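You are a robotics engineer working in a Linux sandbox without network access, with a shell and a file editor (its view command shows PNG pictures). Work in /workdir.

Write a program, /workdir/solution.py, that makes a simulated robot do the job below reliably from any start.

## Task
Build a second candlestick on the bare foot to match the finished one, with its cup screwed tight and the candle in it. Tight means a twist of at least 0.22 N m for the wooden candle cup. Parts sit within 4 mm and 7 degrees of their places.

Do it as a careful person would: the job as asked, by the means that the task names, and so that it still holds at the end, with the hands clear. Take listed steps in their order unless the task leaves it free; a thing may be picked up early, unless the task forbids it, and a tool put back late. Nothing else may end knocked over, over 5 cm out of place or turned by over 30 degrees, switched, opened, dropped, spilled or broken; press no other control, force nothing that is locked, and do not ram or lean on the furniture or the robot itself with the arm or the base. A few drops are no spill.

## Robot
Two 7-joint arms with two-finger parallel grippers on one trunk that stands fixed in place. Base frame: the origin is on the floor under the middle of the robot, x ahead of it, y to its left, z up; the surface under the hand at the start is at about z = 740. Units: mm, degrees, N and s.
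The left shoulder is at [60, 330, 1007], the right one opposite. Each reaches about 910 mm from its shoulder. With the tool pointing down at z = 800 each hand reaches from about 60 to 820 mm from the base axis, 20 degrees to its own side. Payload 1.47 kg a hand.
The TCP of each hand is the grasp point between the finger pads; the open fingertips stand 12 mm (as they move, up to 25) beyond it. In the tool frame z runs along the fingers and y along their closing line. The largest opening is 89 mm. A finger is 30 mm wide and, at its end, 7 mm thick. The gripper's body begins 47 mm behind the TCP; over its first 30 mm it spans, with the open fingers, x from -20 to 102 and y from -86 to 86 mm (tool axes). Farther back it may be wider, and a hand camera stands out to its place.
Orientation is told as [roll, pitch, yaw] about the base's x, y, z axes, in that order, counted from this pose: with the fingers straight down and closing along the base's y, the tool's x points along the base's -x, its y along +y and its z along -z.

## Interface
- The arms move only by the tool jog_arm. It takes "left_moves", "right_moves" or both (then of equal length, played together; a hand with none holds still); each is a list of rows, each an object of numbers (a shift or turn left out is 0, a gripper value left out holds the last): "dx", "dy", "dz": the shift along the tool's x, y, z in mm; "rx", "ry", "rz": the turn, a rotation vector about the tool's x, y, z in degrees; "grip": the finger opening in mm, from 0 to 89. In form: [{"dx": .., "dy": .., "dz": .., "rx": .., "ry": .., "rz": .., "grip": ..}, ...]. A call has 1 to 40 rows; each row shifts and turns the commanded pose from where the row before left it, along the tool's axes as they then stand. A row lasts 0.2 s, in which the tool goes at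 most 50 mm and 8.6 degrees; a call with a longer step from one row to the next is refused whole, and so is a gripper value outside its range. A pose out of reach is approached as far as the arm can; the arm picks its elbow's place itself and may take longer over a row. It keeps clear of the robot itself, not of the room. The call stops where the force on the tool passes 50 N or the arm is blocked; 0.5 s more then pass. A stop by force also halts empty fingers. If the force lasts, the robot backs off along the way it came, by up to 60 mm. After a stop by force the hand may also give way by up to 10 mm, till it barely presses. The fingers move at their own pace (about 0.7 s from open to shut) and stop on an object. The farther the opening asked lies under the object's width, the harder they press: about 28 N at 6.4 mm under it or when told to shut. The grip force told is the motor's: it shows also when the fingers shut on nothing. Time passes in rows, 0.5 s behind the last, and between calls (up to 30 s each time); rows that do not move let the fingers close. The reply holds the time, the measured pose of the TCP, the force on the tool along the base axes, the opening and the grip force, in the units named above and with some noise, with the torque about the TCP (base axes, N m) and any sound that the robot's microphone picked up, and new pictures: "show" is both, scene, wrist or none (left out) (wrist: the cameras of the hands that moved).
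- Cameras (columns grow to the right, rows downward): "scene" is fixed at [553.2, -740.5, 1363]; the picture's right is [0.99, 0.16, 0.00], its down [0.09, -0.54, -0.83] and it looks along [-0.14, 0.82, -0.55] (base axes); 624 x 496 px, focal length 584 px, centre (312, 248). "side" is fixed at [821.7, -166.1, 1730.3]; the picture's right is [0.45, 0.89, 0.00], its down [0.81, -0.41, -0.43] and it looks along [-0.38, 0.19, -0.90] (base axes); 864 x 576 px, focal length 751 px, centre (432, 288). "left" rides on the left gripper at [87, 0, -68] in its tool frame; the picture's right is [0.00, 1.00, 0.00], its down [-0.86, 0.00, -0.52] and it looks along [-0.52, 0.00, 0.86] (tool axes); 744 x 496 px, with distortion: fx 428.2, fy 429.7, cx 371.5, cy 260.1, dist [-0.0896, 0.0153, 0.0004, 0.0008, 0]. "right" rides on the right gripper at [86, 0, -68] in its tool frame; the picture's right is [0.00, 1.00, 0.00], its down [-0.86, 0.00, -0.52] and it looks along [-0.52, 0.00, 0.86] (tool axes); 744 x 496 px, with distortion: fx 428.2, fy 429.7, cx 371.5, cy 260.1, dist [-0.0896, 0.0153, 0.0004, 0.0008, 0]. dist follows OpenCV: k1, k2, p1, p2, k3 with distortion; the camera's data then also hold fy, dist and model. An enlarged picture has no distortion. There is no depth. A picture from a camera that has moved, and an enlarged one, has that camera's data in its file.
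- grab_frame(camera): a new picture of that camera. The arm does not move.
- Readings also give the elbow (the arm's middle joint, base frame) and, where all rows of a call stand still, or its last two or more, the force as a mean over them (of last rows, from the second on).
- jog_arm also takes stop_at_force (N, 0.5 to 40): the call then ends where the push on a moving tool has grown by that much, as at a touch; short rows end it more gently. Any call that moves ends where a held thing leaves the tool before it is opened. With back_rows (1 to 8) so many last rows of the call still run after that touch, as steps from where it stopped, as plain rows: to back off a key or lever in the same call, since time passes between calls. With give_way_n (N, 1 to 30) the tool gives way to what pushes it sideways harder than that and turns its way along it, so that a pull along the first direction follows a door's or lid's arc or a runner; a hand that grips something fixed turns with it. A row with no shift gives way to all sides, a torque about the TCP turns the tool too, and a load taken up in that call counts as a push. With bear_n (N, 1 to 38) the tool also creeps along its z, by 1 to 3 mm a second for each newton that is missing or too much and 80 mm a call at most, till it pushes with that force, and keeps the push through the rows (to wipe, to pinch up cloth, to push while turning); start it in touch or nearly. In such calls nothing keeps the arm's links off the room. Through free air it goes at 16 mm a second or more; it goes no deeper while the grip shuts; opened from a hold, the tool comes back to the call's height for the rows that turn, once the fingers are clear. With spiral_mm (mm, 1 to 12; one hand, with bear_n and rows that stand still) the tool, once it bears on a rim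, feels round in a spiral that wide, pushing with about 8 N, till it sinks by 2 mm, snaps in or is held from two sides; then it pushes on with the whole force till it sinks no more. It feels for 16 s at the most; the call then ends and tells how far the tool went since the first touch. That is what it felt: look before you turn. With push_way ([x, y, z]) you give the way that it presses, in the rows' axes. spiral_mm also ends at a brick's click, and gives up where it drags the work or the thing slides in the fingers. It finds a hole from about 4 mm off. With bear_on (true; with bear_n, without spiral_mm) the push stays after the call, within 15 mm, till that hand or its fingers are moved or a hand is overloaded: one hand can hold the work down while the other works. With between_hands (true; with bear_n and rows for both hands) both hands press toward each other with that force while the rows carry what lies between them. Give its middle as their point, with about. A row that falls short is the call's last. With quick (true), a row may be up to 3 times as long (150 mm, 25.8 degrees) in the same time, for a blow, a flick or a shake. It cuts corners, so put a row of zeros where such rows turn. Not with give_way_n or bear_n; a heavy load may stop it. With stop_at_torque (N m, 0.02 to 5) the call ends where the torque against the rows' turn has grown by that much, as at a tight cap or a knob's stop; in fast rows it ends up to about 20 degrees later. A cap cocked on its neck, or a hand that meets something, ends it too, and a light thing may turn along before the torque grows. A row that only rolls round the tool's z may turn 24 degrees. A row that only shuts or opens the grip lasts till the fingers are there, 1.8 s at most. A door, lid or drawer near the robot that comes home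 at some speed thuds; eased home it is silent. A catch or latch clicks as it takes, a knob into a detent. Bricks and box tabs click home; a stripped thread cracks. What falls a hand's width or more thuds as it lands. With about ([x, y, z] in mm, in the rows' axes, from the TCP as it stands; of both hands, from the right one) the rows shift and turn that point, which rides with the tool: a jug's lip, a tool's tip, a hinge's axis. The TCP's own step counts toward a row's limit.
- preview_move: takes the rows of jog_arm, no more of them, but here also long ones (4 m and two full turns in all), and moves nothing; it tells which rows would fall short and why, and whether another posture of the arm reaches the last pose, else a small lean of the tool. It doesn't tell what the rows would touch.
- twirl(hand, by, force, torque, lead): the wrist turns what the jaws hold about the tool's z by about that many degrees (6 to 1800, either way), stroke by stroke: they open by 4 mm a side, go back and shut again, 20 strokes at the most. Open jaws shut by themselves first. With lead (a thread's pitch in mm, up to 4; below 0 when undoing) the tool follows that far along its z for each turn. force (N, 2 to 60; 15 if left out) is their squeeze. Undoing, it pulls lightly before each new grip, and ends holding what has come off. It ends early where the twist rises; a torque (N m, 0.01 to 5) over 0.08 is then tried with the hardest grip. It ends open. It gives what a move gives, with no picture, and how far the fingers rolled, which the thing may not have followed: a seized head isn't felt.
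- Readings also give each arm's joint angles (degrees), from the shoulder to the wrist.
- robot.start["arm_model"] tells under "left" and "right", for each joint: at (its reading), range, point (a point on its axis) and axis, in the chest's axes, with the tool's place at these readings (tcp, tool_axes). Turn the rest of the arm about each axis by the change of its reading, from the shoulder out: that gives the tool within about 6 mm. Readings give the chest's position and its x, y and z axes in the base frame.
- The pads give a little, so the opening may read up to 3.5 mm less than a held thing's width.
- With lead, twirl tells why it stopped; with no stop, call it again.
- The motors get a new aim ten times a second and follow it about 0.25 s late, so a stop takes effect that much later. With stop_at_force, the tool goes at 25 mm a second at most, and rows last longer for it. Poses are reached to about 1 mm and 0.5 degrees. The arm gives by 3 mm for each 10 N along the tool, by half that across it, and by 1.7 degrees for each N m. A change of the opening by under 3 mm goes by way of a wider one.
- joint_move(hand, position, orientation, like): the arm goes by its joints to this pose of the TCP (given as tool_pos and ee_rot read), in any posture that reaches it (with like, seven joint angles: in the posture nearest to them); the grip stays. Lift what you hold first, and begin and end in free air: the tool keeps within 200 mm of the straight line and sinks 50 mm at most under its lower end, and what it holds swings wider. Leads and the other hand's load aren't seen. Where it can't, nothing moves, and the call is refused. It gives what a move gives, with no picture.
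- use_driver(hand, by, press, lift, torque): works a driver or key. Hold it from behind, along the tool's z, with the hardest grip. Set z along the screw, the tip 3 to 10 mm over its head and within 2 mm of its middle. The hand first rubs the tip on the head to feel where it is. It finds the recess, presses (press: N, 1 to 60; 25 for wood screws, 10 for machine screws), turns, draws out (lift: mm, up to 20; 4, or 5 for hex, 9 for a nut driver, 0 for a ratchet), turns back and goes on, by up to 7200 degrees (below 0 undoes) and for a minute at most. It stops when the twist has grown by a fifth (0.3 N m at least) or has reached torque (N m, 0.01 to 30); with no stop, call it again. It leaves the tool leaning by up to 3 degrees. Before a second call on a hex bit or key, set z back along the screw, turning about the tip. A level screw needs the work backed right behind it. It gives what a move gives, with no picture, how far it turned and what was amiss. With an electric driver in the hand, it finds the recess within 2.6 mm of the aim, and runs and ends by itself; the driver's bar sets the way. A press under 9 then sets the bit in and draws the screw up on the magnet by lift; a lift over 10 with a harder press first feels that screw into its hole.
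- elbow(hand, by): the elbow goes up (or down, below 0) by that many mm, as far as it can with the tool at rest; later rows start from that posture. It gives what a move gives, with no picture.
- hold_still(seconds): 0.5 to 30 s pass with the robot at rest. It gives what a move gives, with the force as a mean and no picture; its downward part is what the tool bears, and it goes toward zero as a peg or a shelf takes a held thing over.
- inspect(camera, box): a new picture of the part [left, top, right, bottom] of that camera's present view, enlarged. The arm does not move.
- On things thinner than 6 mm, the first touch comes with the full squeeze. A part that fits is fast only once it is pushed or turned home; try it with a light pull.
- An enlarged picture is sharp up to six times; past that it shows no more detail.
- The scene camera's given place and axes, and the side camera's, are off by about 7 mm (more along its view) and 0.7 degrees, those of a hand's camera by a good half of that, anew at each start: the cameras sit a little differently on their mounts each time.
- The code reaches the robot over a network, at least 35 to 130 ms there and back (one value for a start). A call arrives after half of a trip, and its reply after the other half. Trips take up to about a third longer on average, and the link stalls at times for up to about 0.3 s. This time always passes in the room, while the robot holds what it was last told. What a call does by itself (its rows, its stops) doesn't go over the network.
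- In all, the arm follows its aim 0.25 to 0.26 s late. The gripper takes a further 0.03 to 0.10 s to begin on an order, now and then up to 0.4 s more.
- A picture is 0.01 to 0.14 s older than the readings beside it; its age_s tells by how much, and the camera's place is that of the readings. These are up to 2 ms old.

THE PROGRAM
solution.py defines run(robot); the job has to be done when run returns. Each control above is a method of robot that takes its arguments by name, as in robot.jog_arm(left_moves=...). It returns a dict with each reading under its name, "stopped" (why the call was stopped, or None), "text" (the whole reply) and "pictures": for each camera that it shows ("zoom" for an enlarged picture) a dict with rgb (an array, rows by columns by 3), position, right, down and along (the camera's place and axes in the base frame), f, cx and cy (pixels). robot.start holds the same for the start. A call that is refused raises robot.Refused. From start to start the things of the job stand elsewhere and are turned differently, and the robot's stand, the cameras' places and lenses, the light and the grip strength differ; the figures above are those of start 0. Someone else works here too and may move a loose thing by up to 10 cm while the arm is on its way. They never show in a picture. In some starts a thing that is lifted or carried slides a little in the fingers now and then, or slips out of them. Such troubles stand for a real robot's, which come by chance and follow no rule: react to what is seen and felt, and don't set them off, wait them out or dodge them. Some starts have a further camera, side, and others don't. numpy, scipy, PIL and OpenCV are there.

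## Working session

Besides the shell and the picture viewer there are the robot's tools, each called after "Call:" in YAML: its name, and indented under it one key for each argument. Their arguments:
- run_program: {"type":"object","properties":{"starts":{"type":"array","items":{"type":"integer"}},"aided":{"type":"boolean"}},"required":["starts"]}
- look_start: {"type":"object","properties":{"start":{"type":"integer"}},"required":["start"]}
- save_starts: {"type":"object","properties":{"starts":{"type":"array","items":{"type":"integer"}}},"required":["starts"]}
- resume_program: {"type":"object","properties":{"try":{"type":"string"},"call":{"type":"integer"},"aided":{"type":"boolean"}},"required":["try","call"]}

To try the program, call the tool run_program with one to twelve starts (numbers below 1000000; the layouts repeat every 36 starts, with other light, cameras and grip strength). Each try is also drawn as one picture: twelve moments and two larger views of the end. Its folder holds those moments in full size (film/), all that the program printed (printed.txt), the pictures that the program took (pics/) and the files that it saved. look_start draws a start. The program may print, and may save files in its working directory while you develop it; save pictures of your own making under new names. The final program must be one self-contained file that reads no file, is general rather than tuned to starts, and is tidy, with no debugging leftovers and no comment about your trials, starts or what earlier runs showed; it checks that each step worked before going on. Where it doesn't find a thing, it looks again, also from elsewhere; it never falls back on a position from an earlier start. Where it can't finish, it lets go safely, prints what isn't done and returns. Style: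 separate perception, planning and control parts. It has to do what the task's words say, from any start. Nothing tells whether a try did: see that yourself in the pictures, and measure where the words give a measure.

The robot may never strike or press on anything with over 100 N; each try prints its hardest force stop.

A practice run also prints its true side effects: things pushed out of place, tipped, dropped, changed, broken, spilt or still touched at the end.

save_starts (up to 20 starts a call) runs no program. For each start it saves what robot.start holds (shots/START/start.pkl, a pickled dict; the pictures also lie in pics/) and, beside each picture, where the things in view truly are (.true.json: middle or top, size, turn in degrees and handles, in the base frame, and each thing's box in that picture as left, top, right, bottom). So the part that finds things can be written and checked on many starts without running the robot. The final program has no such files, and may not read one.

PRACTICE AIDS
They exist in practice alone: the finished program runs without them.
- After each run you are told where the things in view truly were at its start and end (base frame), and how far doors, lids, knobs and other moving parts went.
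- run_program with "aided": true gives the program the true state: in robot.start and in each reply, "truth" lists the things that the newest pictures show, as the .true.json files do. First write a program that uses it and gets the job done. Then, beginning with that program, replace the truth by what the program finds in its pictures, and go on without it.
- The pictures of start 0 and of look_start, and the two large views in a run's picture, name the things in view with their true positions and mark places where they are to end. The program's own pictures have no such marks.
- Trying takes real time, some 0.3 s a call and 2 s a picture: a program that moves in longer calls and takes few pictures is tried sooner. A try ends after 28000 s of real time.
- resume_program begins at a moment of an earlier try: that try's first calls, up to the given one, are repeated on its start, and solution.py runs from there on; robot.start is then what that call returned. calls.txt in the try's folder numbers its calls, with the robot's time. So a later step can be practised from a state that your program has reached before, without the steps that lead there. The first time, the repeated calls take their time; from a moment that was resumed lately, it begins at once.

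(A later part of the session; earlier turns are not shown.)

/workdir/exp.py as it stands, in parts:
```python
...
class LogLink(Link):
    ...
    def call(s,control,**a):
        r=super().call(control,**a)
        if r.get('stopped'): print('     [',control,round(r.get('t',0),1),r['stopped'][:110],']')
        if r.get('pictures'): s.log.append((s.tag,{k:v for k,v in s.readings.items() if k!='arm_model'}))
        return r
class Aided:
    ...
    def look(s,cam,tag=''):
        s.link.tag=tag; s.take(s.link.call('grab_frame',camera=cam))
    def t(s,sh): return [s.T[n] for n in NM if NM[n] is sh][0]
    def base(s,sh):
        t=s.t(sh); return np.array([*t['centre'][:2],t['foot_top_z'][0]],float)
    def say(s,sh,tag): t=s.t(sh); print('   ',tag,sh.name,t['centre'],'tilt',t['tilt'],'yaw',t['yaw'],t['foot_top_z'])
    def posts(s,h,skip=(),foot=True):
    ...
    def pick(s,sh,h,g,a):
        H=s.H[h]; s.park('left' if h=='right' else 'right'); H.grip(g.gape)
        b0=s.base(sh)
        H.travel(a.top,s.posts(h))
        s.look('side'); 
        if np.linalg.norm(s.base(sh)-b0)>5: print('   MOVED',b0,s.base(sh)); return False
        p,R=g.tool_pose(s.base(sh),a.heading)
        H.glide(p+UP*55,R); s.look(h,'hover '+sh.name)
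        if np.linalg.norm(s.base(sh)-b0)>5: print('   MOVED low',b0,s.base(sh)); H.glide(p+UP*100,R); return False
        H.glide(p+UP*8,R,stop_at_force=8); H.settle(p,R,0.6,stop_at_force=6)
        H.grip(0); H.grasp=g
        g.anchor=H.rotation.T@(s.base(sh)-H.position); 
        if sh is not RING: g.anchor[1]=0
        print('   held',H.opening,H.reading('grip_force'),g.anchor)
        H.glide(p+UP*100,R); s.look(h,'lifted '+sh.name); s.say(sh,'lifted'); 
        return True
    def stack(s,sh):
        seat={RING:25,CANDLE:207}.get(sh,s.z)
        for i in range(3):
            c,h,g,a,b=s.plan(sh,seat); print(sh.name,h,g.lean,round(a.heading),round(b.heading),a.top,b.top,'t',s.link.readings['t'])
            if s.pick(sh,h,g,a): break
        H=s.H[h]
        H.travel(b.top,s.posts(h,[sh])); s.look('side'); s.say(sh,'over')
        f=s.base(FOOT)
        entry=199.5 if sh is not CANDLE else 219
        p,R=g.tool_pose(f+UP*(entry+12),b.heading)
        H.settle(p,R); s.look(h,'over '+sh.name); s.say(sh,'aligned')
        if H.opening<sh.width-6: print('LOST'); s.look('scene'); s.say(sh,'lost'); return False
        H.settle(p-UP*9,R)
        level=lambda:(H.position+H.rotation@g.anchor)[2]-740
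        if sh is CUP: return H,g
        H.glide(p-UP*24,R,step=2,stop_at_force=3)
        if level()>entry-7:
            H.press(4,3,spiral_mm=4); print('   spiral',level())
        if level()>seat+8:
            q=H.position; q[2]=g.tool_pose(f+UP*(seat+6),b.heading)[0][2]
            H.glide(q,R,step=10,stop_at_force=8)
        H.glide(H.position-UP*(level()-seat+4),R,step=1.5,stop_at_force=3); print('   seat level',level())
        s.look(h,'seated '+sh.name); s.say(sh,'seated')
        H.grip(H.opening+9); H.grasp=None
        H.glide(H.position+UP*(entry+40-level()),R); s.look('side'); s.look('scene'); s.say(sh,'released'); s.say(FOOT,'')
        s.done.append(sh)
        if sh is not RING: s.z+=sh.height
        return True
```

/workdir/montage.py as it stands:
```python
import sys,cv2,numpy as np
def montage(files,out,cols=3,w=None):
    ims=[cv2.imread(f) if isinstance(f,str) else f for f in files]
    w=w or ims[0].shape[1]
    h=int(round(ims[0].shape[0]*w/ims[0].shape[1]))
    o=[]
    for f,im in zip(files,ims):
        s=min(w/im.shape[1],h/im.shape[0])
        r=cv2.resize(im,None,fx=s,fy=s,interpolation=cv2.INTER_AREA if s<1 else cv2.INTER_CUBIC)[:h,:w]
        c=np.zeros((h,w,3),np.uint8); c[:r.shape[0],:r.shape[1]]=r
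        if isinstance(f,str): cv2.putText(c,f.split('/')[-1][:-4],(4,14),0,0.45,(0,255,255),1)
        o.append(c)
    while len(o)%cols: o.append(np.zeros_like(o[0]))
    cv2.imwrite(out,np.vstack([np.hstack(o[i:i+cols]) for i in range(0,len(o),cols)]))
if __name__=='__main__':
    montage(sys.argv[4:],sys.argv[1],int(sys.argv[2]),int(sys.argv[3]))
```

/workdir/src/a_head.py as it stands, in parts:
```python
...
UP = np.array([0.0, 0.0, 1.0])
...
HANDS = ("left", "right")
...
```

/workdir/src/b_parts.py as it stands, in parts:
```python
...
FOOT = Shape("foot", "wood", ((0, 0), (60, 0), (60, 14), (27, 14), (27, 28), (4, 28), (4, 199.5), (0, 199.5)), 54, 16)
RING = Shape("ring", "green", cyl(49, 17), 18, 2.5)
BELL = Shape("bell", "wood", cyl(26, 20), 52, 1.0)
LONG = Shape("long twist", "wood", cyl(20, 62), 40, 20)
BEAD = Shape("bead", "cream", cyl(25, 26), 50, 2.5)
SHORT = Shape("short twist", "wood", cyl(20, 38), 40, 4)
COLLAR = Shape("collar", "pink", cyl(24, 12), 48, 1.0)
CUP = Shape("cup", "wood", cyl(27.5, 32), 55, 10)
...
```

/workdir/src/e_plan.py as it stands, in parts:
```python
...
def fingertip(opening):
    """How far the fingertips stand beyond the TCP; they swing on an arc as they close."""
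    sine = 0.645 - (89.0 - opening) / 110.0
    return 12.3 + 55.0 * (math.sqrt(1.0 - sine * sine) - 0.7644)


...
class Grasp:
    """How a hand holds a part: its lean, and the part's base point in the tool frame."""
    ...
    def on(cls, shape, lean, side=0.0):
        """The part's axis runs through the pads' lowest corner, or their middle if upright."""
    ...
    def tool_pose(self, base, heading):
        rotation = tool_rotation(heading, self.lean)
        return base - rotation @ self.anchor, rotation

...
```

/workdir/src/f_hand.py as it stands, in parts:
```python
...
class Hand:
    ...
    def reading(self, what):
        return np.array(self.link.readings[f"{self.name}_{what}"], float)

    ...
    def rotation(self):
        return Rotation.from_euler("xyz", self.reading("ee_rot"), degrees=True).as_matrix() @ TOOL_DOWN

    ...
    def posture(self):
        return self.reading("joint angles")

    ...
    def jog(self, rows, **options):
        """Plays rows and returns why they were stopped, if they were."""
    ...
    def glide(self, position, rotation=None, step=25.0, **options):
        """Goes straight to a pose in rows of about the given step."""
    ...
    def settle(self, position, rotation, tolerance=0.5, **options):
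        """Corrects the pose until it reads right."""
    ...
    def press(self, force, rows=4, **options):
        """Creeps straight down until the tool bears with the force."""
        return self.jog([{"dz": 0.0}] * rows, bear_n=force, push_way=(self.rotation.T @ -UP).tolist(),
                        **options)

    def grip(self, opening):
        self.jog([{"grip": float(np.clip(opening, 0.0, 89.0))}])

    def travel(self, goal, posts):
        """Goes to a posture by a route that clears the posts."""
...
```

Call:
resume_program:
  try: "runs/010_start1"
  call: 81
  aided: true

```text
start 1: the program ran to its end; ended at 111 s after 15 calls; force stops 0; side effects: none; picture: runs/011_start1/film.png
truly, at the start (base frame, mm): candlestick foot middle [633.0, 52.0, 840.0], turned 35.0 degrees; boxwood ring middle [387.0, -73.0, 748.0], turned -116.0 degrees; turned bell middle [451.0, -363.0, 750.0], turned -66.0 degrees; long twist middle [508.0, 42.0, 771.0], turned -20.0 degrees; wooden bead middle [556.0, 248.0, 753.0], turned -32.0 degrees; short twist middle [633.0, -155.0, 759.0], turned 159.0 degrees; wooden collar middle [378.0, 39.0, 746.0], turned -169.0 degrees; small pillar candle middle [428.0, -268.0, 777.0], turned 30.0 degrees; wooden candle cup middle [324.0, -189.0, 756.0], turned 92.0 degrees; finished candlestick middle [748.0, -150.0, 881.0], turned -90.0 degrees; wood stain tin middle [818.0, -390.0, 799.0], turned -70.0 degrees
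truly, at the end (base frame, mm): candlestick foot middle [633.0, 52.0, 840.0], turned 35.0 degrees; boxwood ring middle [631.0, 52.0, 762.0], turned -71.0 degrees; turned bell middle [633.0, 52.0, 780.0], turned -36.0 degrees; long twist middle [508.0, 42.0, 771.0], turned -20.0 degrees; wooden bead middle [556.0, 248.0, 753.0], turned -32.0 degrees; short twist middle [633.0, -155.0, 759.0], turned 159.0 degrees; wooden collar middle [378.0, 39.0, 746.0], turned -169.0 degrees; small pillar candle middle [428.0, -268.0, 777.0], turned 30.0 degrees; wooden candle cup middle [324.0, -189.0, 756.0], turned 92.0 degrees; finished candlestick middle [748.0, -150.0, 881.0], turned -90.0 degrees
    start long twist [508.0, 42.0, 771.0] tilt 0 yaw -20.0 [740.0, 802.0]
[503.   43.6 843.6] [503.3  43.7 788.1]
    35 long twist [508.0, 42.0, 771.0] tilt 0 yaw -20.0 [740.0, 802.0]
    20 long twist [508.0, 42.0, 771.0] tilt 0 yaw -20.0 [740.0, 802.0]
    8 long twist [508.0, 42.0, 771.0] tilt 0 yaw -20.0 [740.0, 802.0]
    0 long twist [508.0, 42.0, 771.0] tilt 0 yaw -20.0 [740.0, 802.0]
    55 long twist [508.0, 42.0, 771.0] tilt 0 yaw -20.0 [740.0, 802.0]
    47 long twist [508.0, 42.0, 771.0] tilt 0 yaw -20.0 [740.0, 802.0]
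    40 long twist [508.0, 42.0, 771.0] tilt 0 yaw -20.0 [740.0, 802.0]
```

```bash
cd /workdir; R=$(ls -d runs/* | tail -1); python3 montage.py my/m.png 4 460 $(ls $R/pics/*right.png | tail -8)
```

```text
(no output)
```

View /workdir/my/m.png

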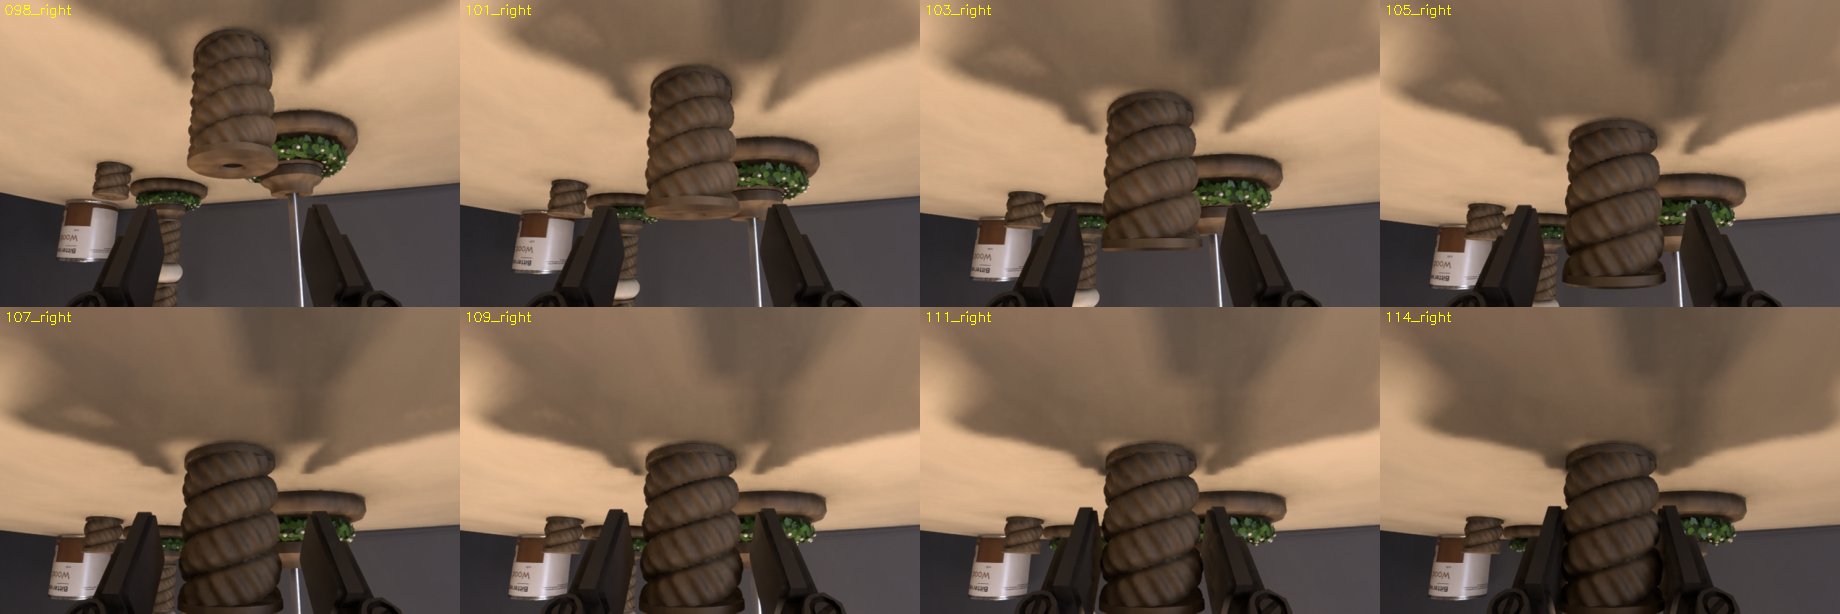

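```bash
cd /workdir; cat > exp2.py <<'E'
def run(robot):
    A=Aided(robot); H=A.H['right']
    A.look('right'); A.say(LONG,'start')
    g=Grasp.on(LONG,40)
    for seq in ((45,37,33,0),(46,0),(33,),(0,)):
        p,R=g.tool_pose(A.base(LONG),-19.7)
        H.grip(64)
        H.glide(p+UP*8,R,stop_at_force=8); H.settle(p,R)
        for o in seq:
            H.grip(o); A.look('right'); A.say(LONG,f'{o} {H.opening} {H.reading("grip_force")} {H.reading("contact_force")}')
        robot.hold_still(seconds=3); A.look('right'); A.say(LONG,'later')
E
cat src/a_head.py src/b_parts.py src/e_plan.py src/f_hand.py exp.py exp2.py > solution.py
```

```text
(no output)
```

Call:
resume_program:
  try: "runs/010_start1"
  call: 81
  aided: true

```text
start 1: the program ran to its end; ended at 142 s after 38 calls; force stops 0; side effects: cs long is still touched; picture: runs/012_start1/film.png
truly, at the start (base frame, mm): candlestick foot middle [633.0, 52.0, 840.0], turned 35.0 degrees; boxwood ring middle [387.0, -73.0, 748.0], turned -116.0 degrees; turned bell middle [451.0, -363.0, 750.0], turned -66.0 degrees; long twist middle [508.0, 42.0, 771.0], turned -20.0 degrees; wooden bead middle [556.0, 248.0, 753.0], turned -32.0 degrees; short twist middle [633.0, -155.0, 759.0], turned 159.0 degrees; wooden collar middle [378.0, 39.0, 746.0], turned -169.0 degrees; small pillar candle middle [428.0, -268.0, 777.0], turned 30.0 degrees; wooden candle cup middle [324.0, -189.0, 756.0], turned 92.0 degrees; finished candlestick middle [748.0, -150.0, 881.0], turned -90.0 degrees; wood stain tin middle [818.0, -390.0, 799.0], turned -70.0 degrees
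truly, at the end (base frame, mm): candlestick foot middle [633.0, 52.0, 840.0], turned 35.0 degrees; boxwood ring middle [631.0, 52.0, 762.0], turned -71.0 degrees; turned bell middle [633.0, 52.0, 780.0], turned -36.0 degrees; long twist middle [508.0, 42.0, 771.0], turned -20.0 degrees; wooden bead middle [556.0, 248.0, 753.0], turned -32.0 degrees; short twist middle [633.0, -155.0, 759.0], turned 159.0 degrees; wooden collar middle [378.0, 39.0, 746.0], turned -169.0 degrees; small pillar candle middle [428.0, -268.0, 777.0], turned 30.0 degrees; wooden candle cup middle [324.0, -189.0, 756.0], turned 92.0 degrees; finished candlestick middle [748.0, -150.0, 881.0], turned -90.0 degrees
    start long twist [508.0, 42.0, 771.0] tilt 0 yaw -20.0 [740.0, 802.0]
    45 44.7 0.2 [ 0.  -0.1  0.2] long twist [508.0, 42.0, 771.0] tilt 0 yaw -20.0 [740.0, 802.0]
    37 38.9 5.6 [-0.3 -0.2  0.1] long twist [508.0, 42.0, 771.0] tilt 0 yaw -20.0 [740.0, 802.0]
    33 38.9 16.4 [-0.1  0.4 -0.8] long twist [508.0, 42.0, 771.0] tilt 0 yaw -20.0 [740.0, 802.0]
    0 38.9 27.1 [-0.7 -0.5 -0.7] long twist [508.0, 42.0, 771.0] tilt 0 yaw -20.0 [740.0, 802.0]
    later long twist [508.0, 42.0, 771.0] tilt 0 yaw -20.0 [740.0, 802.0]
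    46 45.8 0.1 [-0.2  0.2  0.5] long twist [508.0, 42.0, 771.0] tilt 0 yaw -20.0 [740.0, 802.0]
    0 38.8 27.7 [-0.1 -0.4 -0.1] long twist [508.0, 42.0, 771.0] tilt 0 yaw -20.0 [740.0, 802.0]
    later long twist [508.0, 42.0, 771.0] tilt 0 yaw -20.0 [740.0, 802.0]
    33 38.8 16.8 [-0.4  0.2 -0.2] long twist [508.0, 42.0, 771.0] tilt 0 yaw -20.0 [740.0, 802.0]
    later long twist [508.0, 42.0, 771.0] tilt 0 yaw -20.0 [740.0, 802.0]
    0 38.8 28.0 [ 0.   0.2 -0.4] long twist [508.0, 41.0, 771.0] tilt 0 yaw -20.0 [740.0, 802.0]
    later long twist [508.0, 42.0, 771.0] tilt 0 yaw -20.0 [740.0, 802.0]
```

```bash
cd /workdir; cat > exp2.py <<'E'
def run(robot):
    A=Aided(robot); H=A.H['right']
    A.look('right'); A.say(LONG,'start'); print(H.position,H.opening)
    H.grip(0); A.look('right'); A.say(LONG,f'{H.opening} {H.reading("grip_force")} {H.reading("contact_force")}')
E
cat src/a_head.py src/b_parts.py src/e_plan.py src/f_hand.py exp.py exp2.py > solution.py
```

```text
(no output)
```

Call:
resume_program:
  try: "runs/010_start1"
  call: 86
  aided: true

```text
start 1: the program ran to its end; ended at 110 s after 3 calls; force stops 0; side effects: cs long is still touched; picture: runs/013_start1/film.png
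truly, at the start (base frame, mm): candlestick foot middle [633.0, 52.0, 840.0], turned 35.0 degrees; boxwood ring middle [387.0, -73.0, 748.0], turned -116.0 degrees; turned bell middle [451.0, -363.0, 750.0], turned -66.0 degrees; long twist middle [508.0, 42.0, 771.0], turned -20.0 degrees; wooden bead middle [556.0, 248.0, 753.0], turned -32.0 degrees; short twist middle [633.0, -155.0, 759.0], turned 159.0 degrees; wooden collar middle [378.0, 39.0, 746.0], turned -169.0 degrees; small pillar candle middle [428.0, -268.0, 777.0], turned 30.0 degrees; wooden candle cup middle [324.0, -189.0, 756.0], turned 92.0 degrees; finished candlestick middle [748.0, -150.0, 881.0], turned -90.0 degrees; wood stain tin middle [818.0, -390.0, 799.0], turned -70.0 degrees
truly, at the end (base frame, mm): candlestick foot middle [633.0, 52.0, 840.0], turned 35.0 degrees; boxwood ring middle [631.0, 52.0, 762.0], turned -71.0 degrees; turned bell middle [633.0, 52.0, 780.0], turned -36.0 degrees; long twist middle [508.0, 42.0, 771.0], turned -20.0 degrees; wooden bead middle [556.0, 248.0, 753.0], turned -32.0 degrees; short twist middle [633.0, -155.0, 759.0], turned 159.0 degrees; wooden collar middle [378.0, 39.0, 746.0], turned -169.0 degrees; small pillar candle middle [428.0, -268.0, 777.0], turned 30.0 degrees; wooden candle cup middle [324.0, -189.0, 756.0], turned 92.0 degrees; finished candlestick middle [748.0, -150.0, 881.0], turned -90.0 degrees
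    start long twist [508.0, 42.0, 771.0] tilt 0 yaw -20.0 [740.0, 802.0]
[503.3  44.8 788.4] 63.7
    38.7 28.6 [-0.1 -0.8  0. ] long twist [508.0, 42.0, 771.0] tilt 0 yaw -20.0 [740.0, 802.0]
```

```bash
cd /workdir
sed -i 's/s.z=28/s.z=30/; s/seat={RING:25,CANDLE:207}/seat={RING:27,CANDLE:209}/' exp.py
python3 - <<'E'
s=open('/workdir/exp.py').read()
s=s.replace("        H.grip(0); H.grasp=g\n","""        s.look(h,'low '+sh.name)
        if np.linalg.norm(s.base(sh)-b0)>5: print('   MOVED lowest',b0,s.base(sh)); H.glide(p+UP*100,R); return False
        H.grip(0)
        if H.opening<sh.width-6:
            s.look(h,'missed'); print('   MISSED',b0,s.base(sh),a.heading); H.grip(g.gape); H.glide(p+UP*100,R); s.look('side'); return False
        H.grasp=g
""")
s=s.replace("H.glide(p+UP*100,R); s.look(h,'lifted '+sh.name); s.say(sh,'lifted'); ","H.glide(p+UP*100,R)")
s=s.replace("s.look('side'); s.say(sh,'over')\n","\n").replace("s.look(h,'seated '+sh.name); s.say(sh,'seated')","")
s=s.replace("s.look('side'); s.look('scene'); s.say(sh,'released'); s.say(FOOT,'')","s.look('scene'); s.say(sh,'released')")
s=s.replace("H.grip(g.gape)\n        b0","H.grip(g.gape)\n        b0")
s=s.replace("        H.travel(b.top,s.posts(h,[sh]));","        try: H.travel(b.top,s.posts(h,[sh]))\n        except Setback as e: print(e,s.link.readings['text'][-400:],H.position); s.look('scene'); s.look('side'); s.say(sh,'dropped'); return False\n        pass;")
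open('/workdir/exp.py','w').write(s)
E
cat > exp2.py <<'E'
def run(robot):
    A=Aided(robot)
    try:
        for h in HANDS:
            A.H[h].travel(np.array([12,-32,0,108,0,100,-165.]),[]); A.look(h,'survey')
        for c in ('side','scene'): A.look(c,'parked')
        for sh in (RING,BELL,LONG,BEAD,SHORT,COLLAR):
            if not A.stack(sh): return
        r=A.stack(CUP)
        if not r: return
        H,g=r; level=lambda:(H.position+H.rotation@g.anchor)[2]-740
        H.press(4,4); print('touch',level(),H.reading('contact_force'))
        H.press(4,3,spiral_mm=3); print('spiral',level(),H.reading('contact_force')); A.look('scene'); A.say(CUP,''); A.say(FOOT,'')
        for i in range(3):
            r=A.link.call('twirl',hand=H.name,by=1080,force=15,torque=0.3,lead=1.25)
            print('twirl',r['t'],level(),H.posture,r['text'].split('chest axes')[1][50:]); A.look('scene'); A.say(CUP,''); A.say(FOOT,'')
    finally: pickle.dump(A.link.log,open('log.pkl','wb'))
E
cat src/a_head.py src/b_parts.py src/e_plan.py src/f_hand.py exp.py exp2.py > solution.py; python3 -c "import ast;ast.parse(open('solution.py').read())"
```

```text
(no output)
```

Call:
run_program:
  starts: [0,3,5,6]
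  aided: true

```text
start 0: the program ran to its end; ended at 493 s after 251 calls; force stops 0; side effects: none; picture: runs/014_start0/film.png
truly, at the start (base frame, mm): candlestick foot middle [596.0, 72.0, 840.0], turned 93.0 degrees; boxwood ring middle [798.0, 161.0, 748.0], turned -39.0 degrees; turned bell middle [426.0, -200.0, 750.0], turned -64.0 degrees; long twist middle [387.0, 185.0, 771.0], turned 81.0 degrees; wooden bead middle [508.0, 250.0, 753.0], turned -7.0 degrees; short twist middle [576.0, -104.0, 759.0], turned -95.0 degrees; wooden collar middle [470.0, 105.0, 746.0], turned 114.0 degrees; small pillar candle middle [728.0, -6.0, 777.0], turned 127.0 degrees; wooden candle cup middle [595.0, 188.0, 756.0], turned -14.0 degrees
truly, at the end (base frame, mm): candlestick foot middle [608.0, 77.0, 840.0], turned 7.0 degrees; boxwood ring middle [611.0, 76.0, 762.0], turned -157.0 degrees; turned bell middle [608.0, 77.0, 780.0], turned -115.0 degrees; long twist middle [609.0, 77.0, 821.0], turned -27.0 degrees; wooden bead middle [608.0, 77.0, 865.0], turned -120.0 degrees; short twist middle [608.0, 78.0, 897.0], turned -159.0 degrees; wooden collar middle [608.0, 78.0, 922.0], turned 19.0 degrees; small pillar candle middle [728.0, -6.0, 777.0], turned 127.0 degrees; wooden candle cup middle [608.0, 77.0, 944.0], turned -116.0 degrees; finished candlestick middle [848.0, 0.0, 881.0], turned -90.0 degrees
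 45.5 -90.2] [ 48.1  28.2   0.   82.2 -43.3  62.5 -90.5] t 130.9
   held 50.8 27.7 [15.4  0.  25.4]
    aligned bead [596.0, 73.0, 964.0] tilt 0 yaw -33.0 [951.0, 977.0]
     [ jog_arm 169.6 stopped in row 5 (right hand): the force on the tool changed by as much as was asked; the commanded pose now l ]
   seat level 112.03964705143369
    released bead [595.0, 72.0, 865.0] tilt 0 yaw -33.0 [852.0, 878.0]
short twist left 40 10 34 [ 47.9  33.5   0.   95.3 -54.9  41.7 -82.6] [ 38.2  13.3   0.  102.5 -45.4  59.5 -85.2] t 172.4
   held 39.5 27.6 [16.7  0.  27.9]
    aligned short twist [597.0, 72.0, 970.0] tilt 1 yaw -71.0 [951.0, 990.0]
     [ jog_arm 209.8 stopped in row 7 (left hand): the force on the tool changed by as much as was asked; the commanded pose now li ]
   seat level 137.79184351788865
    released short twist [597.0, 72.0, 897.0] tilt 0 yaw -72.0 [878.0, 916.0]
collar right 40 -3 -13 [ 55.   21.5   0.  113.8 -61.3  38.6 -73.8] [ 46.1  23.5   0.   90.4 -44.3  52.3 -97.1] t 212.4
   held 48.3 28.1 [14.3  0.  24.5]
    aligned collar [595.0, 72.0, 958.0] tilt 0 yaw 104.0 [952.0, 964.0]
     [ jog_arm 249.5 stopped in row 6 (right hand): the force on the tool changed by as much as was asked; the commanded pose now l ]
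   seat level 175.79748065701335
    released collar [596.0, 72.0, 922.0] tilt 0 yaw 104.0 [916.0, 928.0]
cup left 0 -75 -66 [ 14.8  21.5   0.  105.   -0.   53.5 120. ] [ 25.7  24.1   0.   78.4  -0.   77.4 140. ] t 252.1
   held 54.7 28.0 [ 0.5  0.  32.7]
    aligned cup [596.0, 72.0, 968.0] tilt 0 yaw -4.0 [951.0, 984.0]
touch 197.39831638681255 [-1.9  0.2  4.3]
spiral 193.5033665774272 [-3.6  0.5  4.1]
     cup [598.0, 71.0, 950.0] tilt 1 yaw -5.0 [933.0, 966.0]
     foot [596.0, 71.0, 841.0] tilt 1 yaw 92.0 [740.0, 941.0]
twirl 368.7 193.0037546820821 [ 12.2  27.6  17.   80.9  -7.5  74.  -34.8] 0]]
fingers rolled: 1080.0
strokes: 7
     cup [601.0, 75.0, 945.0] tilt 0 yaw -5.0 [929.0, 961.0]
     foot [601.0, 75.0, 840.0] tilt 0 yaw 53.0 [740.0, 939.0]
twirl 432.8 198.22427507099167 [  -0.6   31.    35.8   79.6  -18.1   76.7 -158.9] 0]]
fingers rolled: 1030.0
strokes: 7
     cup [597.0, 79.0, 944.0] tilt 0 yaw 43.0 [928.0, 960.0]
     foot [597.0, 79.0, 840.0] tilt 0 yaw 162.0 [740.0, 939.0]
twirl 493.1 200.23151194717957 [   0.6   32.    35.2   77.5  -18.8   78.1 -158.7] 0]]
fingers rolled: 900.0
strokes: 6
     cup [608.0, 77.0, 944.0] tilt 0 yaw -116.0 [928.0, 960.0]
     foot [608.0, 77.0, 840.0] tilt 0 yaw 7.0 [740.0, 939.0]

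start 3: the program ran to its end; ended at 513 s after 247 calls; force stops 0; side effects: none; picture: runs/014_start3/film.png
truly, at the start (base frame, mm): candlestick foot middle [461.0, -101.0, 840.0], turned -122.0 degrees; boxwood ring middle [729.0, 123.0, 748.0], turned 119.0 degrees; turned bell middle [457.0, -253.0, 750.0], turned 37.0 degrees; long twist middle [685.0, 270.0, 771.0], turned -117.0 degrees; wooden bead middle [429.0, 317.0, 753.0], turned 113.0 degrees; short twist middle [738.0, -227.0, 759.0], turned 158.0 degrees; wooden collar middle [516.0, 79.0, 746.0], turned 63.0 degrees; small pillar candle middle [629.0, -71.0, 777.0], turned -179.0 degrees; wooden candle cup middle [625.0, -251.0, 756.0], turned 129.0 degrees; finished candlestick middle [848.0, -100.0, 881.0], turned -90.0 degrees; wood stain tin middle [918.0, -340.0, 799.0], turned -70.0 degrees
truly, at the end (base frame, mm): candlestick foot middle [457.0, -96.0, 840.0], turned 73.0 degrees; boxwood ring middle [457.0, -97.0, 762.0], turned -73.0 degrees; turned bell middle [457.0, -97.0, 780.0], turned -110.0 degrees; long twist middle [457.0, -96.0, 821.0], turned 26.0 degrees; wooden bead middle [457.0, -96.0, 865.0], turned -106.0 degrees; short twist middle [457.0, -96.0, 897.0], turned 24.0 degrees; wooden collar middle [456.0, -96.0, 922.0], turned -124.0 degrees; small pillar candle middle [629.0, -71.0, 777.0], turned -179.0 degrees; wooden candle cup middle [457.0, -96.0, 944.0], turned -21.0 degrees; finished candlestick middle [848.0, -100.0, 881.0], turned -90.0 degrees
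rm 169.3 stopped in row 6 (left hand): the force on the tool changed by as much as was asked; the commanded pose now li ]
   seat level 113.09862564415505
    released bead [461.0, -101.0, 865.0] tilt 0 yaw 58.0 [852.0, 878.0]
short twist right 40 59 90 [ 0.8 35.6  0.  92.2 53.9 42.3 84. ] [ 13.2 -10.6   0.  129.8  46.4  59.7  79.4] t 172.0
   held 40.4 27.8 [16.7  0.  27.7]
    aligned short twist [461.0, -102.0, 971.0] tilt 1 yaw -171.0 [951.0, 990.0]
     [ jog_arm 212.6 stopped in row 7 (right hand): the force on the tool changed by as much as was asked; the commanded pose now l ]
   seat level 138.11774654379678
    released short twist [461.0, -101.0, 897.0] tilt 0 yaw -171.0 [878.0, 916.0]
collar left 40 -89 -107 [ 16.7  12.6   0.  125.3  59.   45.5  63.4] [ 34.6  12.5   0.  104.2  45.7  58.9  84.5] t 215.2
   MOVED lowest [516.  79. 740.] [420. 104. 740.]
collar right 40 0 -30 [ 59.1  16.3   0.  121.1 -63.6  37.8 -70.5] [ 46.1 -10.4   0.  130.2 -46.7  59.2 -79.1] t 234.8
   held 47.0 27.8 [14.7  0.  24.7]
    aligned collar [461.0, -101.0, 957.0] tilt 1 yaw 41.0 [951.0, 963.0]
     [ jog_arm 270.1 stopped in row 7 (right hand): the force on the tool changed by as much as was asked; the commanded pose now l ]
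   seat level 175.53152077058724
    released collar [461.0, -101.0, 922.0] tilt 0 yaw 40.0 [916.0, 928.0]
cup right 0 48 90 [  7.9  24.5   0.  100.5   0.   55.  140. ] [ 29.7  -2.8   0.  113.5   0.   69.3 120. ] t 272.2
   held 54.4 27.8 [ 0.5  0.  32.3]
    aligned cup [461.0, -101.0, 967.0] tilt 0 yaw 171.0 [951.0, 983.0]
touch 195.10009598433464 [ 0.2  0.2 -0.8]
spiral 193.29966930785565 [-3.1 -0.1  1.8]
     cup [462.0, -101.0, 949.0] tilt 0 yaw 169.0 [933.0, 965.0]
     foot [461.0, -101.0, 840.0] tilt 0 yaw -121.0 [740.0, 940.0]
twirl 383.3 190.30027571871778 [ 14.7  -1.6  15.1 119.6   0.4  61.3 119.4] 0]]
fingers rolled: 1080.0
strokes: 7
     cup [461.0, -100.0, 945.0] tilt 0 yaw 171.0 [929.0, 961.0]
     foot [461.0, -100.0, 840.0] tilt 0 yaw -122.0 [740.0, 939.0]
twirl 451.8 190.5002435710735 [ 13.2  -1.7  16.4 119.6   0.4  61.9 120.3] 0]]
fingers rolled: 1080.0
strokes: 7
     cup [460.0, -104.0, 944.0] tilt 0 yaw 169.0 [928.0, 960.0]
     foot [460.0, -104.0, 840.0] tilt 0 yaw -101.0 [740.0, 939.0]
twirl 513.2 193.9019824395681 [ 12.   -2.   17.9 119.2   0.6  62.8 150.5] 0]]
fingers rolled: 930.0
strokes: 6
     cup [457.0, -96.0, 944.0] tilt 0 yaw -21.0 [928.0, 960.0]
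     foot [457.0, -96.0, 840.0] tilt 0 yaw 73.0 [740.0, 939.0]

start 5: the program ran to its end; ended at 27 s after 26 calls; force stops 0; side effects: none; picture: runs/014_start5/film.png
truly, at the start (base frame, mm): candlestick foot middle [575.0, 144.0, 840.0], turned 7.0 degrees; boxwood ring middle [650.0, 302.0, 748.0], turned -67.0 degrees; turned bell middle [635.0, -268.0, 750.0], turned 112.0 degrees; long twist middle [542.0, 272.0, 771.0], turned -23.0 degrees; wooden bead middle [720.0, -10.0, 753.0], turned 7.0 degrees; short twist middle [460.0, -102.0, 759.0], turned 69.0 degrees; wooden collar middle [545.0, -82.0, 746.0], turned 130.0 degrees; small pillar candle middle [407.0, -214.0, 777.0], turned 67.0 degrees; wooden candle cup middle [569.0, 17.0, 756.0], turned -177.0 degrees; finished candlestick middle [848.0, -50.0, 881.0], turned -90.0 degrees
truly, at the end (base frame, mm): candlestick foot middle [575.0, 144.0, 840.0], turned 7.0 degrees; boxwood ring middle [657.0, 318.0, 748.0], turned -74.0 degrees; turned bell middle [635.0, -268.0, 750.0], turned 112.0 degrees; long twist middle [542.0, 272.0, 771.0], turned -23.0 degrees; wooden bead middle [720.0, -10.0, 753.0], turned 7.0 degrees; short twist middle [460.0, -102.0, 759.0], turned 69.0 degrees; wooden collar middle [545.0, -82.0, 746.0], turned 130.0 degrees; small pillar candle middle [407.0, -214.0, 777.0], turned 67.0 degrees; wooden candle cup middle [569.0, 17.0, 756.0], turned -177.0 degrees; finished candlestick middle [848.0, -50.0, 881.0], turned -90.0 degrees
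ring left 40 -63 -80 [-10.   29.4   0.  100.5  52.9  50.3  72. ] [  4.7  12.    0.  104.1  45.3  61.   83. ] t 5.5
   held 17.8 28.2 [ 15.5 -39.5  27.6]
     [ joint_move 26.6 stopped (left hand): the held thing left the tool; the commanded pose is now the measured one ]
the left arm was stopped on its way: stopped (left hand): the held thing left the tool; the commanded pose is now the measured one  -0.3]
right_ft_torque: [0.05, -0.03, -0.02]
right_opening: 88.6
right_grip_force: 0.0
right_joint angles: [-22.2, -35.9, -2.0, 127.9, -1.0, 88.2, -118.9]
right_elbow: [-59.5, -285.5, 1272.3]
chest position: [-0.3, -0.3, 1006.9]
chest axes: [[1.0, 0.0, 0.0003], [0.0, 1.0, 0.0003], [-0.0003, -0.0003, 1.0]]
stopped (left hand): the held thing left the tool; the commanded pose is now the measured one [684.3 324.2 873.7]
    dropped ring [657.0, 318.0, 748.0] tilt 0 yaw -74.0 [740.0, 757.0]

start 6: the program ran to its end; ended at 467 s after 228 calls; force stops 0; side effects: none; picture: runs/014_start6/film.png
truly, at the start (base frame, mm): candlestick foot middle [547.0, -3.0, 840.0], turned 174.0 degrees; boxwood ring middle [539.0, 218.0, 748.0], turned 58.0 degrees; turned bell middle [430.0, 14.0, 750.0], turned -121.0 degrees; long twist middle [690.0, 47.0, 771.0], turned 173.0 degrees; wooden bead middle [731.0, 341.0, 753.0], turned -24.0 degrees; short twist middle [644.0, -138.0, 759.0], turned -69.0 degrees; wooden collar middle [808.0, 76.0, 746.0], turned 165.0 degrees; small pillar candle middle [528.0, -236.0, 777.0], turned 164.0 degrees; wooden candle cup middle [467.0, -149.0, 756.0], turned 1.0 degrees; finished candlestick middle [848.0, -50.0, 881.0], turned -90.0 degrees; wood stain tin middle [918.0, -290.0, 799.0], turned -70.0 degrees
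truly, at the end (base frame, mm): candlestick foot middle [541.0, 1.0, 840.0], turned 82.0 degrees; boxwood ring middle [544.0, 1.0, 762.0], turned -67.0 degrees; turned bell middle [541.0, 2.0, 780.0], turned 136.0 degrees; long twist middle [542.0, 2.0, 821.0], turned 63.0 degrees; wooden bead middle [541.0, 1.0, 865.0], turned -161.0 degrees; short twist middle [541.0, 1.0, 897.0], turned -144.0 degrees; wooden collar middle [541.0, 1.0, 922.0], turned 32.0 degrees; small pillar candle middle [528.0, -236.0, 777.0], turned 164.0 degrees; wooden candle cup middle [541.0, 1.0, 944.0], turned -90.0 degrees; finished candlestick middle [848.0, -50.0, 881.0], turned -90.0 degrees
5 41.3 82. ] [ 21.7  12.4   0.  104.1  45.7  59.   84.6] t 127.7
   held 50.7 27.5 [16.1  0.  26.5]
    aligned bead [547.0, -1.0, 965.0] tilt 0 yaw -69.0 [952.0, 978.0]
     [ jog_arm 153.8 stopped in row 7 (left hand): the force on the tool changed by as much as was asked; the commanded pose now li ]
   seat level 111.53292996365315
    released bead [548.0, -1.0, 865.0] tilt 0 yaw -70.0 [852.0, 878.0]
short twist right 40 78 94 [  7.6  26.9   0.  104.4  54.4  48.2  71.7] [ 21.4  12.    0.  104.2  45.5  59.3  84.7] t 157.2
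   held 39.4 28.2 [17.1  0.  27.4]
    aligned short twist [547.0, -1.0, 971.0] tilt 0 yaw -53.0 [951.0, 990.0]
     [ jog_arm 197.2 stopped in row 7 (right hand): the force on the tool changed by as much as was asked; the commanded pose now l ]
   seat level 138.03241411958095
    released short twist [548.0, -2.0, 897.0] tilt 0 yaw -53.0 [878.0, 916.0]
collar left 40 -59 -94 [ 13.2  54.6   0.   62.9  44.3  41.1 105.7] [ 21.7  12.5   0.  104.2  45.7  58.9  84.4] t 199.6
   held 48.0 27.4 [14.5  0.  24.8]
    aligned collar [547.0, -1.0, 957.0] tilt 1 yaw 128.0 [951.0, 964.0]
     [ jog_arm 240.2 stopped in row 7 (left hand): the force on the tool changed by as much as was asked; the commanded pose now li ]
   seat level 176.18334182888805
    released collar [546.0, -1.0, 922.0] tilt 0 yaw 124.0 [916.0, 928.0]
cup left 0 -110 -84 [ 49.7  35.9   0.   82.5  -0.   61.6 120. ] [ 34.2  22.7   0.   80.5  -0.   76.7 130. ] t 242.3
   held 55.3 27.7 [ 0.4  0.  32.4]
    aligned cup [547.0, -2.0, 967.0] tilt 1 yaw 26.0 [951.0, 984.0]
touch 194.30081749481008 [ 0.6 -1.7 -0.5]
spiral 192.80096553202395 [ 2.4 -0.3  4.5]
     cup [548.0, 0.0, 949.0] tilt 0 yaw 26.0 [933.0, 965.0]
     foot [548.0, 0.0, 840.0] tilt 0 yaw 176.0 [740.0, 940.0]
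twirl 343.4 189.70042322950633 [ 17.6  24.9  21.   86.4  -9.3  70.6 -43.8] 0]]
fingers rolled: 1080.0
strokes: 7
     cup [547.0, 0.0, 945.0] tilt 0 yaw 26.0 [929.0, 961.0]
     foot [547.0, 0.0, 840.0] tilt 0 yaw 174.0 [740.0, 939.0]
twirl 406.1 191.5004247117414 [   3.1   26.7   39.4   88.4  -17.2   70.5 -159.6] 0]]
fingers rolled: 1020.0
strokes: 7
     cup [538.0, -1.0, 944.0] tilt 0 yaw 89.0 [928.0, 960.0]
     foot [538.0, -1.0, 840.0] tilt 0 yaw -101.0 [740.0, 939.0]
twirl 466.7 198.80298720783242 [   2.7   26.8   40.6   87.4  -17.8   72.7 -169.3] 0]]
fingers rolled: 910.0
strokes: 6
     cup [541.0, 1.0, 944.0] tilt 0 yaw -90.0 [928.0, 960.0]
     foot [541.0, 1.0, 840.0] tilt 0 yaw 82.0 [740.0, 939.0]
```

```bash
cd /workdir
grep -n "twirl" runs/014_start6/calls.txt; tail -14 runs/014_start6/calls.txt | tr '\n' ';'; cat > exp2.py <<'E'
def run(robot):
    A=Aided(robot); H=A.H['left']; np.set_printoptions(precision=2,suppress=True)
    def rep(tag):
        A.look('scene'); print(tag,round(A.link.readings['t'],1),H.position,'J7',H.posture[6],'F',H.reading('contact_force'),'T',H.reading('ft_torque'),'cup',A.t(CUP)['centre'],A.t(CUP)['yaw'],'foot',A.t(FOOT)['centre'],A.t(FOOT)['yaw'],A.t(FOOT)['tilt'])
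    rep('start')
    for i in range(7):
        n=int((H.posture[6]+160)/20)
        st=H.jog([{'rz':20.}]*n,bear_n=6,stop_at_torque=0.15); rep('stroke')
        if st: break
        H.grip(64); H.jog([{'rz':-20.}]*int((165-H.posture[6])/20)); H.grip(0); 
    if H.posture[6]<-60:
        H.grip(64); H.jog([{'rz':-20.}]*8); H.grip(0)
    for f,tq in ((15,0.2),(25,0.3)):
        H.jog([{'dz':0.}]*5,bear_n=f); rep('pressed')
        for k in range(4):
            H.jog([{'rz':2.}]*4,bear_n=f); rep(f'turn8 {f}')
            if abs(H.reading('ft_torque')[2])>tq: break
E
cat src/a_head.py src/b_parts.py src/e_plan.py src/f_hand.py exp.py exp2.py > solution.py
```

```text
223:223 343.4 s twirl
225:225 406.1 s twirl
227:227 466.7 s twirl
215 262.0 s jog_arm;216 262.7 s jog_arm;217 263.5 s jog_arm;218 263.5 s grab_frame;219 264.3 s jog_arm;220 265.6 s jog_arm;221 283.0 s jog_arm;222 283.0 s grab_frame;223 343.4 s twirl;224 343.4 s grab_frame;225 406.1 s twirl;226 406.2 s grab_frame;227 466.7 s twirl;228 466.8 s grab_frame;
```

Call:
resume_program:
  try: "runs/014_start6"
  call: 220
  aided: true

```text
start 6: the program ran to its end; ended at 322 s after 42 calls; force stops 0; side effects: cs collar is still touched; cs cup is still touched; picture: runs/015_start6/film.png
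truly, at the start (base frame, mm): candlestick foot middle [547.0, -3.0, 840.0], turned 174.0 degrees; boxwood ring middle [539.0, 218.0, 748.0], turned 58.0 degrees; turned bell middle [430.0, 14.0, 750.0], turned -121.0 degrees; long twist middle [690.0, 47.0, 771.0], turned 173.0 degrees; wooden bead middle [731.0, 341.0, 753.0], turned -24.0 degrees; short twist middle [644.0, -138.0, 759.0], turned -69.0 degrees; wooden collar middle [808.0, 76.0, 746.0], turned 165.0 degrees; small pillar candle middle [528.0, -236.0, 777.0], turned 164.0 degrees; wooden candle cup middle [467.0, -149.0, 756.0], turned 1.0 degrees; finished candlestick middle [848.0, -50.0, 881.0], turned -90.0 degrees; wood stain tin middle [918.0, -290.0, 799.0], turned -70.0 degrees
truly, at the end (base frame, mm): candlestick foot middle [554.0, 2.0, 840.0], turned 157.0 degrees; boxwood ring middle [555.0, 4.0, 763.0], turned 4.0 degrees; turned bell middle [553.0, 2.0, 780.0], turned -163.0 degrees; long twist middle [554.0, 2.0, 821.0], turned 138.0 degrees; wooden bead middle [554.0, 2.0, 865.0], turned -86.0 degrees; short twist middle [554.0, 2.0, 897.0], turned -70.0 degrees; wooden collar middle [554.0, 1.0, 922.0], turned 109.0 degrees; small pillar candle middle [528.0, -236.0, 777.0], turned 164.0 degrees; wooden candle cup middle [554.0, 1.0, 944.0], turned -85.0 degrees; finished candlestick middle [848.0, -50.0, 881.0], turned -90.0 degrees
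start 258.8 [547.   -0.2 971.7] J7 129.6 F [-2.2  0.3  3.5] T [-0.05  0.05  0.  ] cup [547.0, 1.0, 955.0] 26.0 foot [547.0, -3.0, 840.0] 174.0 0
stroke 262.2 [547.9  -2.7 964.2] J7 -138.9 F [-0.2 -3.1  6.3] T [-0.19  0.06  0.01] cup [547.0, -3.0, 948.0] 106.0 foot [547.0, -3.0, 840.0] 173.0 0
stroke 272.2 [546.5  -2.4 958.3] J7 -138.5 F [-5.1  0.5  7.1] T [0.13 0.18 0.03] cup [548.0, -3.0, 947.0] 165.0 foot [547.0, -3.0, 840.0] 173.0 0
stroke 282.6 [546.5  -2.3 952.3] J7 -138.8 F [-4.6  0.   6.2] T [ 0.   -0.05  0.01] cup [547.0, -2.0, 946.0] -135.0 foot [547.0, -2.0, 840.0] 173.0 0
stroke 293.7 [546.6  -1.8 947.1] J7 -138.7 F [-3.2 -0.7  5.7] T [-0.01 -0.04  0.  ] cup [548.0, -2.0, 945.0] -75.0 foot [548.0, -2.0, 840.0] 173.0 0
stroke 304.2 [545.6  -1.8 941.6] J7 -138.8 F [-3.5 -0.6  5.6] T [0.05 0.06 0.05] cup [547.0, -2.0, 944.0] -16.0 foot [547.0, -2.0, 840.0] 173.0 0
     [ jog_arm 311.8 stopped in row 4 (left hand): the torque grew by the amount asked; the commanded pose is now the measured one ]
stroke 311.8 [548.1   0.1 936.5] J7 108.1 F [-1.2  2.3  0.6] T [-0.03  0.08  0.  ] cup [548.0, 0.0, 944.0] -52.0 foot [548.0, 0.0, 840.0] 163.0 0
pressed 313.5 [548.3  -1.8 932.6] J7 108.1 F [-4.4  3.4  9.7] T [-0.05 -0.05 -0.05] cup [548.0, -1.0, 944.0] -50.0 foot [548.0, -1.0, 840.0] 164.0 0
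turn8 15 314.9 [549.7  -0.6 931.3] J7 100.7 F [-3.   4.2 13.3] T [-0.11  0.1   0.05] cup [550.0, 0.0, 944.0] -56.0 foot [550.0, 0.0, 840.0] 161.0 0
turn8 15 316.4 [549.6  -0.6 930.3] J7 93.2 F [-3.3  3.3 14.2] T [-0.05 -0.12  0.12] cup [550.0, 0.0, 944.0] -64.0 foot [550.0, 0.0, 840.0] 161.0 0
turn8 15 317.8 [549.8  -0.6 929.2] J7 85.7 F [-4.5  3.4 13.2] T [-0.08 -0.01  0.14] cup [550.0, 0.0, 944.0] -71.0 foot [550.0, 0.0, 840.0] 161.0 0
turn8 15 319.3 [549.3  -0.7 926.7] J7 78.1 F [-3.6  4.1 12.7] T [-0.04  0.04  0.13] cup [550.0, 0.0, 944.0] -78.0 foot [550.0, 0.0, 840.0] 161.0 0
pressed 320.9 [550.   -1.3 923.8] J7 77.8 F [-9.   6.4 25.9] T [ 0.27  0.09 -0.05] cup [550.0, 0.0, 944.0] -78.0 foot [550.0, 0.0, 840.0] 161.0 0
turn8 25 322.3 [553.2   0.5 923.6] J7 70.5 F [-5.3  7.2 25.3] T [ 0.25 -0.1   0.33] cup [554.0, 1.0, 944.0] -85.0 foot [554.0, 2.0, 840.0] 157.0 0
```

```bash
cd /workdir; cut -c1-200 $(ls -d runs/* | tail -1)/printed.txt
```

```text
start 258.8 [547.   -0.2 971.7] J7 129.6 F [-2.2  0.3  3.5] T [-0.05  0.05  0.  ] cup [547.0, 1.0, 955.0] 26.0 foot [547.0, -3.0, 840.0] 174.0 0
stroke 262.2 [547.9  -2.7 964.2] J7 -138.9 F [-0.2 -3.1  6.3] T [-0.19  0.06  0.01] cup [547.0, -3.0, 948.0] 106.0 foot [547.0, -3.0, 840.0] 173.0 0
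stroke 272.2 [546.5  -2.4 958.3] J7 -138.5 F [-5.1  0.5  7.1] T [0.13 0.18 0.03] cup [548.0, -3.0, 947.0] 165.0 foot [547.0, -3.0, 840.0] 173.0 0
stroke 282.6 [546.5  -2.3 952.3] J7 -138.8 F [-4.6  0.   6.2] T [ 0.   -0.05  0.01] cup [547.0, -2.0, 946.0] -135.0 foot [547.0, -2.0, 840.0] 173.0 0
stroke 293.7 [546.6  -1.8 947.1] J7 -138.7 F [-3.2 -0.7  5.7] T [-0.01 -0.04  0.  ] cup [548.0, -2.0, 945.0] -75.0 foot [548.0, -2.0, 840.0] 173.0 0
stroke 304.2 [545.6  -1.8 941.6] J7 -138.8 F [-3.5 -0.6  5.6] T [0.05 0.06 0.05] cup [547.0, -2.0, 944.0] -16.0 foot [547.0, -2.0, 840.0] 173.0 0
     [ jog_arm 311.8 stopped in row 4 (left hand): the torque grew by the amount asked; the commanded pose is now the measured one ]
stroke 311.8 [548.1   0.1 936.5] J7 108.1 F [-1.2  2.3  0.6] T [-0.03  0.08  0.  ] cup [548.0, 0.0, 944.0] -52.0 foot [548.0, 0.0, 840.0] 163.0 0
pressed 313.5 [548.3  -1.8 932.6] J7 108.1 F [-4.4  3.4  9.7] T [-0.05 -0.05 -0.05] cup [548.0, -1.0, 944.0] -50.0 foot [548.0, -1.0, 840.0] 164.0 0
turn8 15 314.9 [549.7  -0.6 931.3] J7 100.7 F [-3.   4.2 13.3] T [-0.11  0.1   0.05] cup [550.0, 0.0, 944.0] -56.0 foot [550.0, 0.0, 840.0] 161.0 0
turn8 15 316.4 [549.6  -0.6 930.3] J7 93.2 F [-3.3  3.3 14.2] T [-0.05 -0.12  0.12] cup [550.0, 0.0, 944.0] -64.0 foot [550.0, 0.0, 840.0] 161.0 0
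turn8 15 317.8 [549.8  -0.6 929.2] J7 85.7 F [-4.5  3.4 13.2] T [-0.08 -0.01  0.14] cup [550.0, 0.0, 944.0] -71.0 foot [550.0, 0.0, 840.0] 161.0 0
turn8 15 319.3 [549.3  -0.7 926.7] J7 78.1 F [-3.6  4.1 12.7] T [-0.04  0.04  0.13] cup [550.0, 0.0, 944.0] -78.0 foot [550.0, 0.0, 840.0] 161.0 0
pressed 320.9 [550.   -1.3 923.8] J7 77.8 F [-9.   6.4 25.9] T [ 0.27  0.09 -0.05] cup [550.0, 0.0, 944.0] -78.0 foot [550.0, 0.0, 840.0] 161.0 0
turn8 25 322.3 [553.2   0.5 923.6] J7 70.5 F [-5.3  7.2 25.3] T [ 0.25 -0.1   0.33] cup [554.0, 1.0, 944.0] -85.0 foot [554.0, 2.0, 840.0] 157.0 0
```

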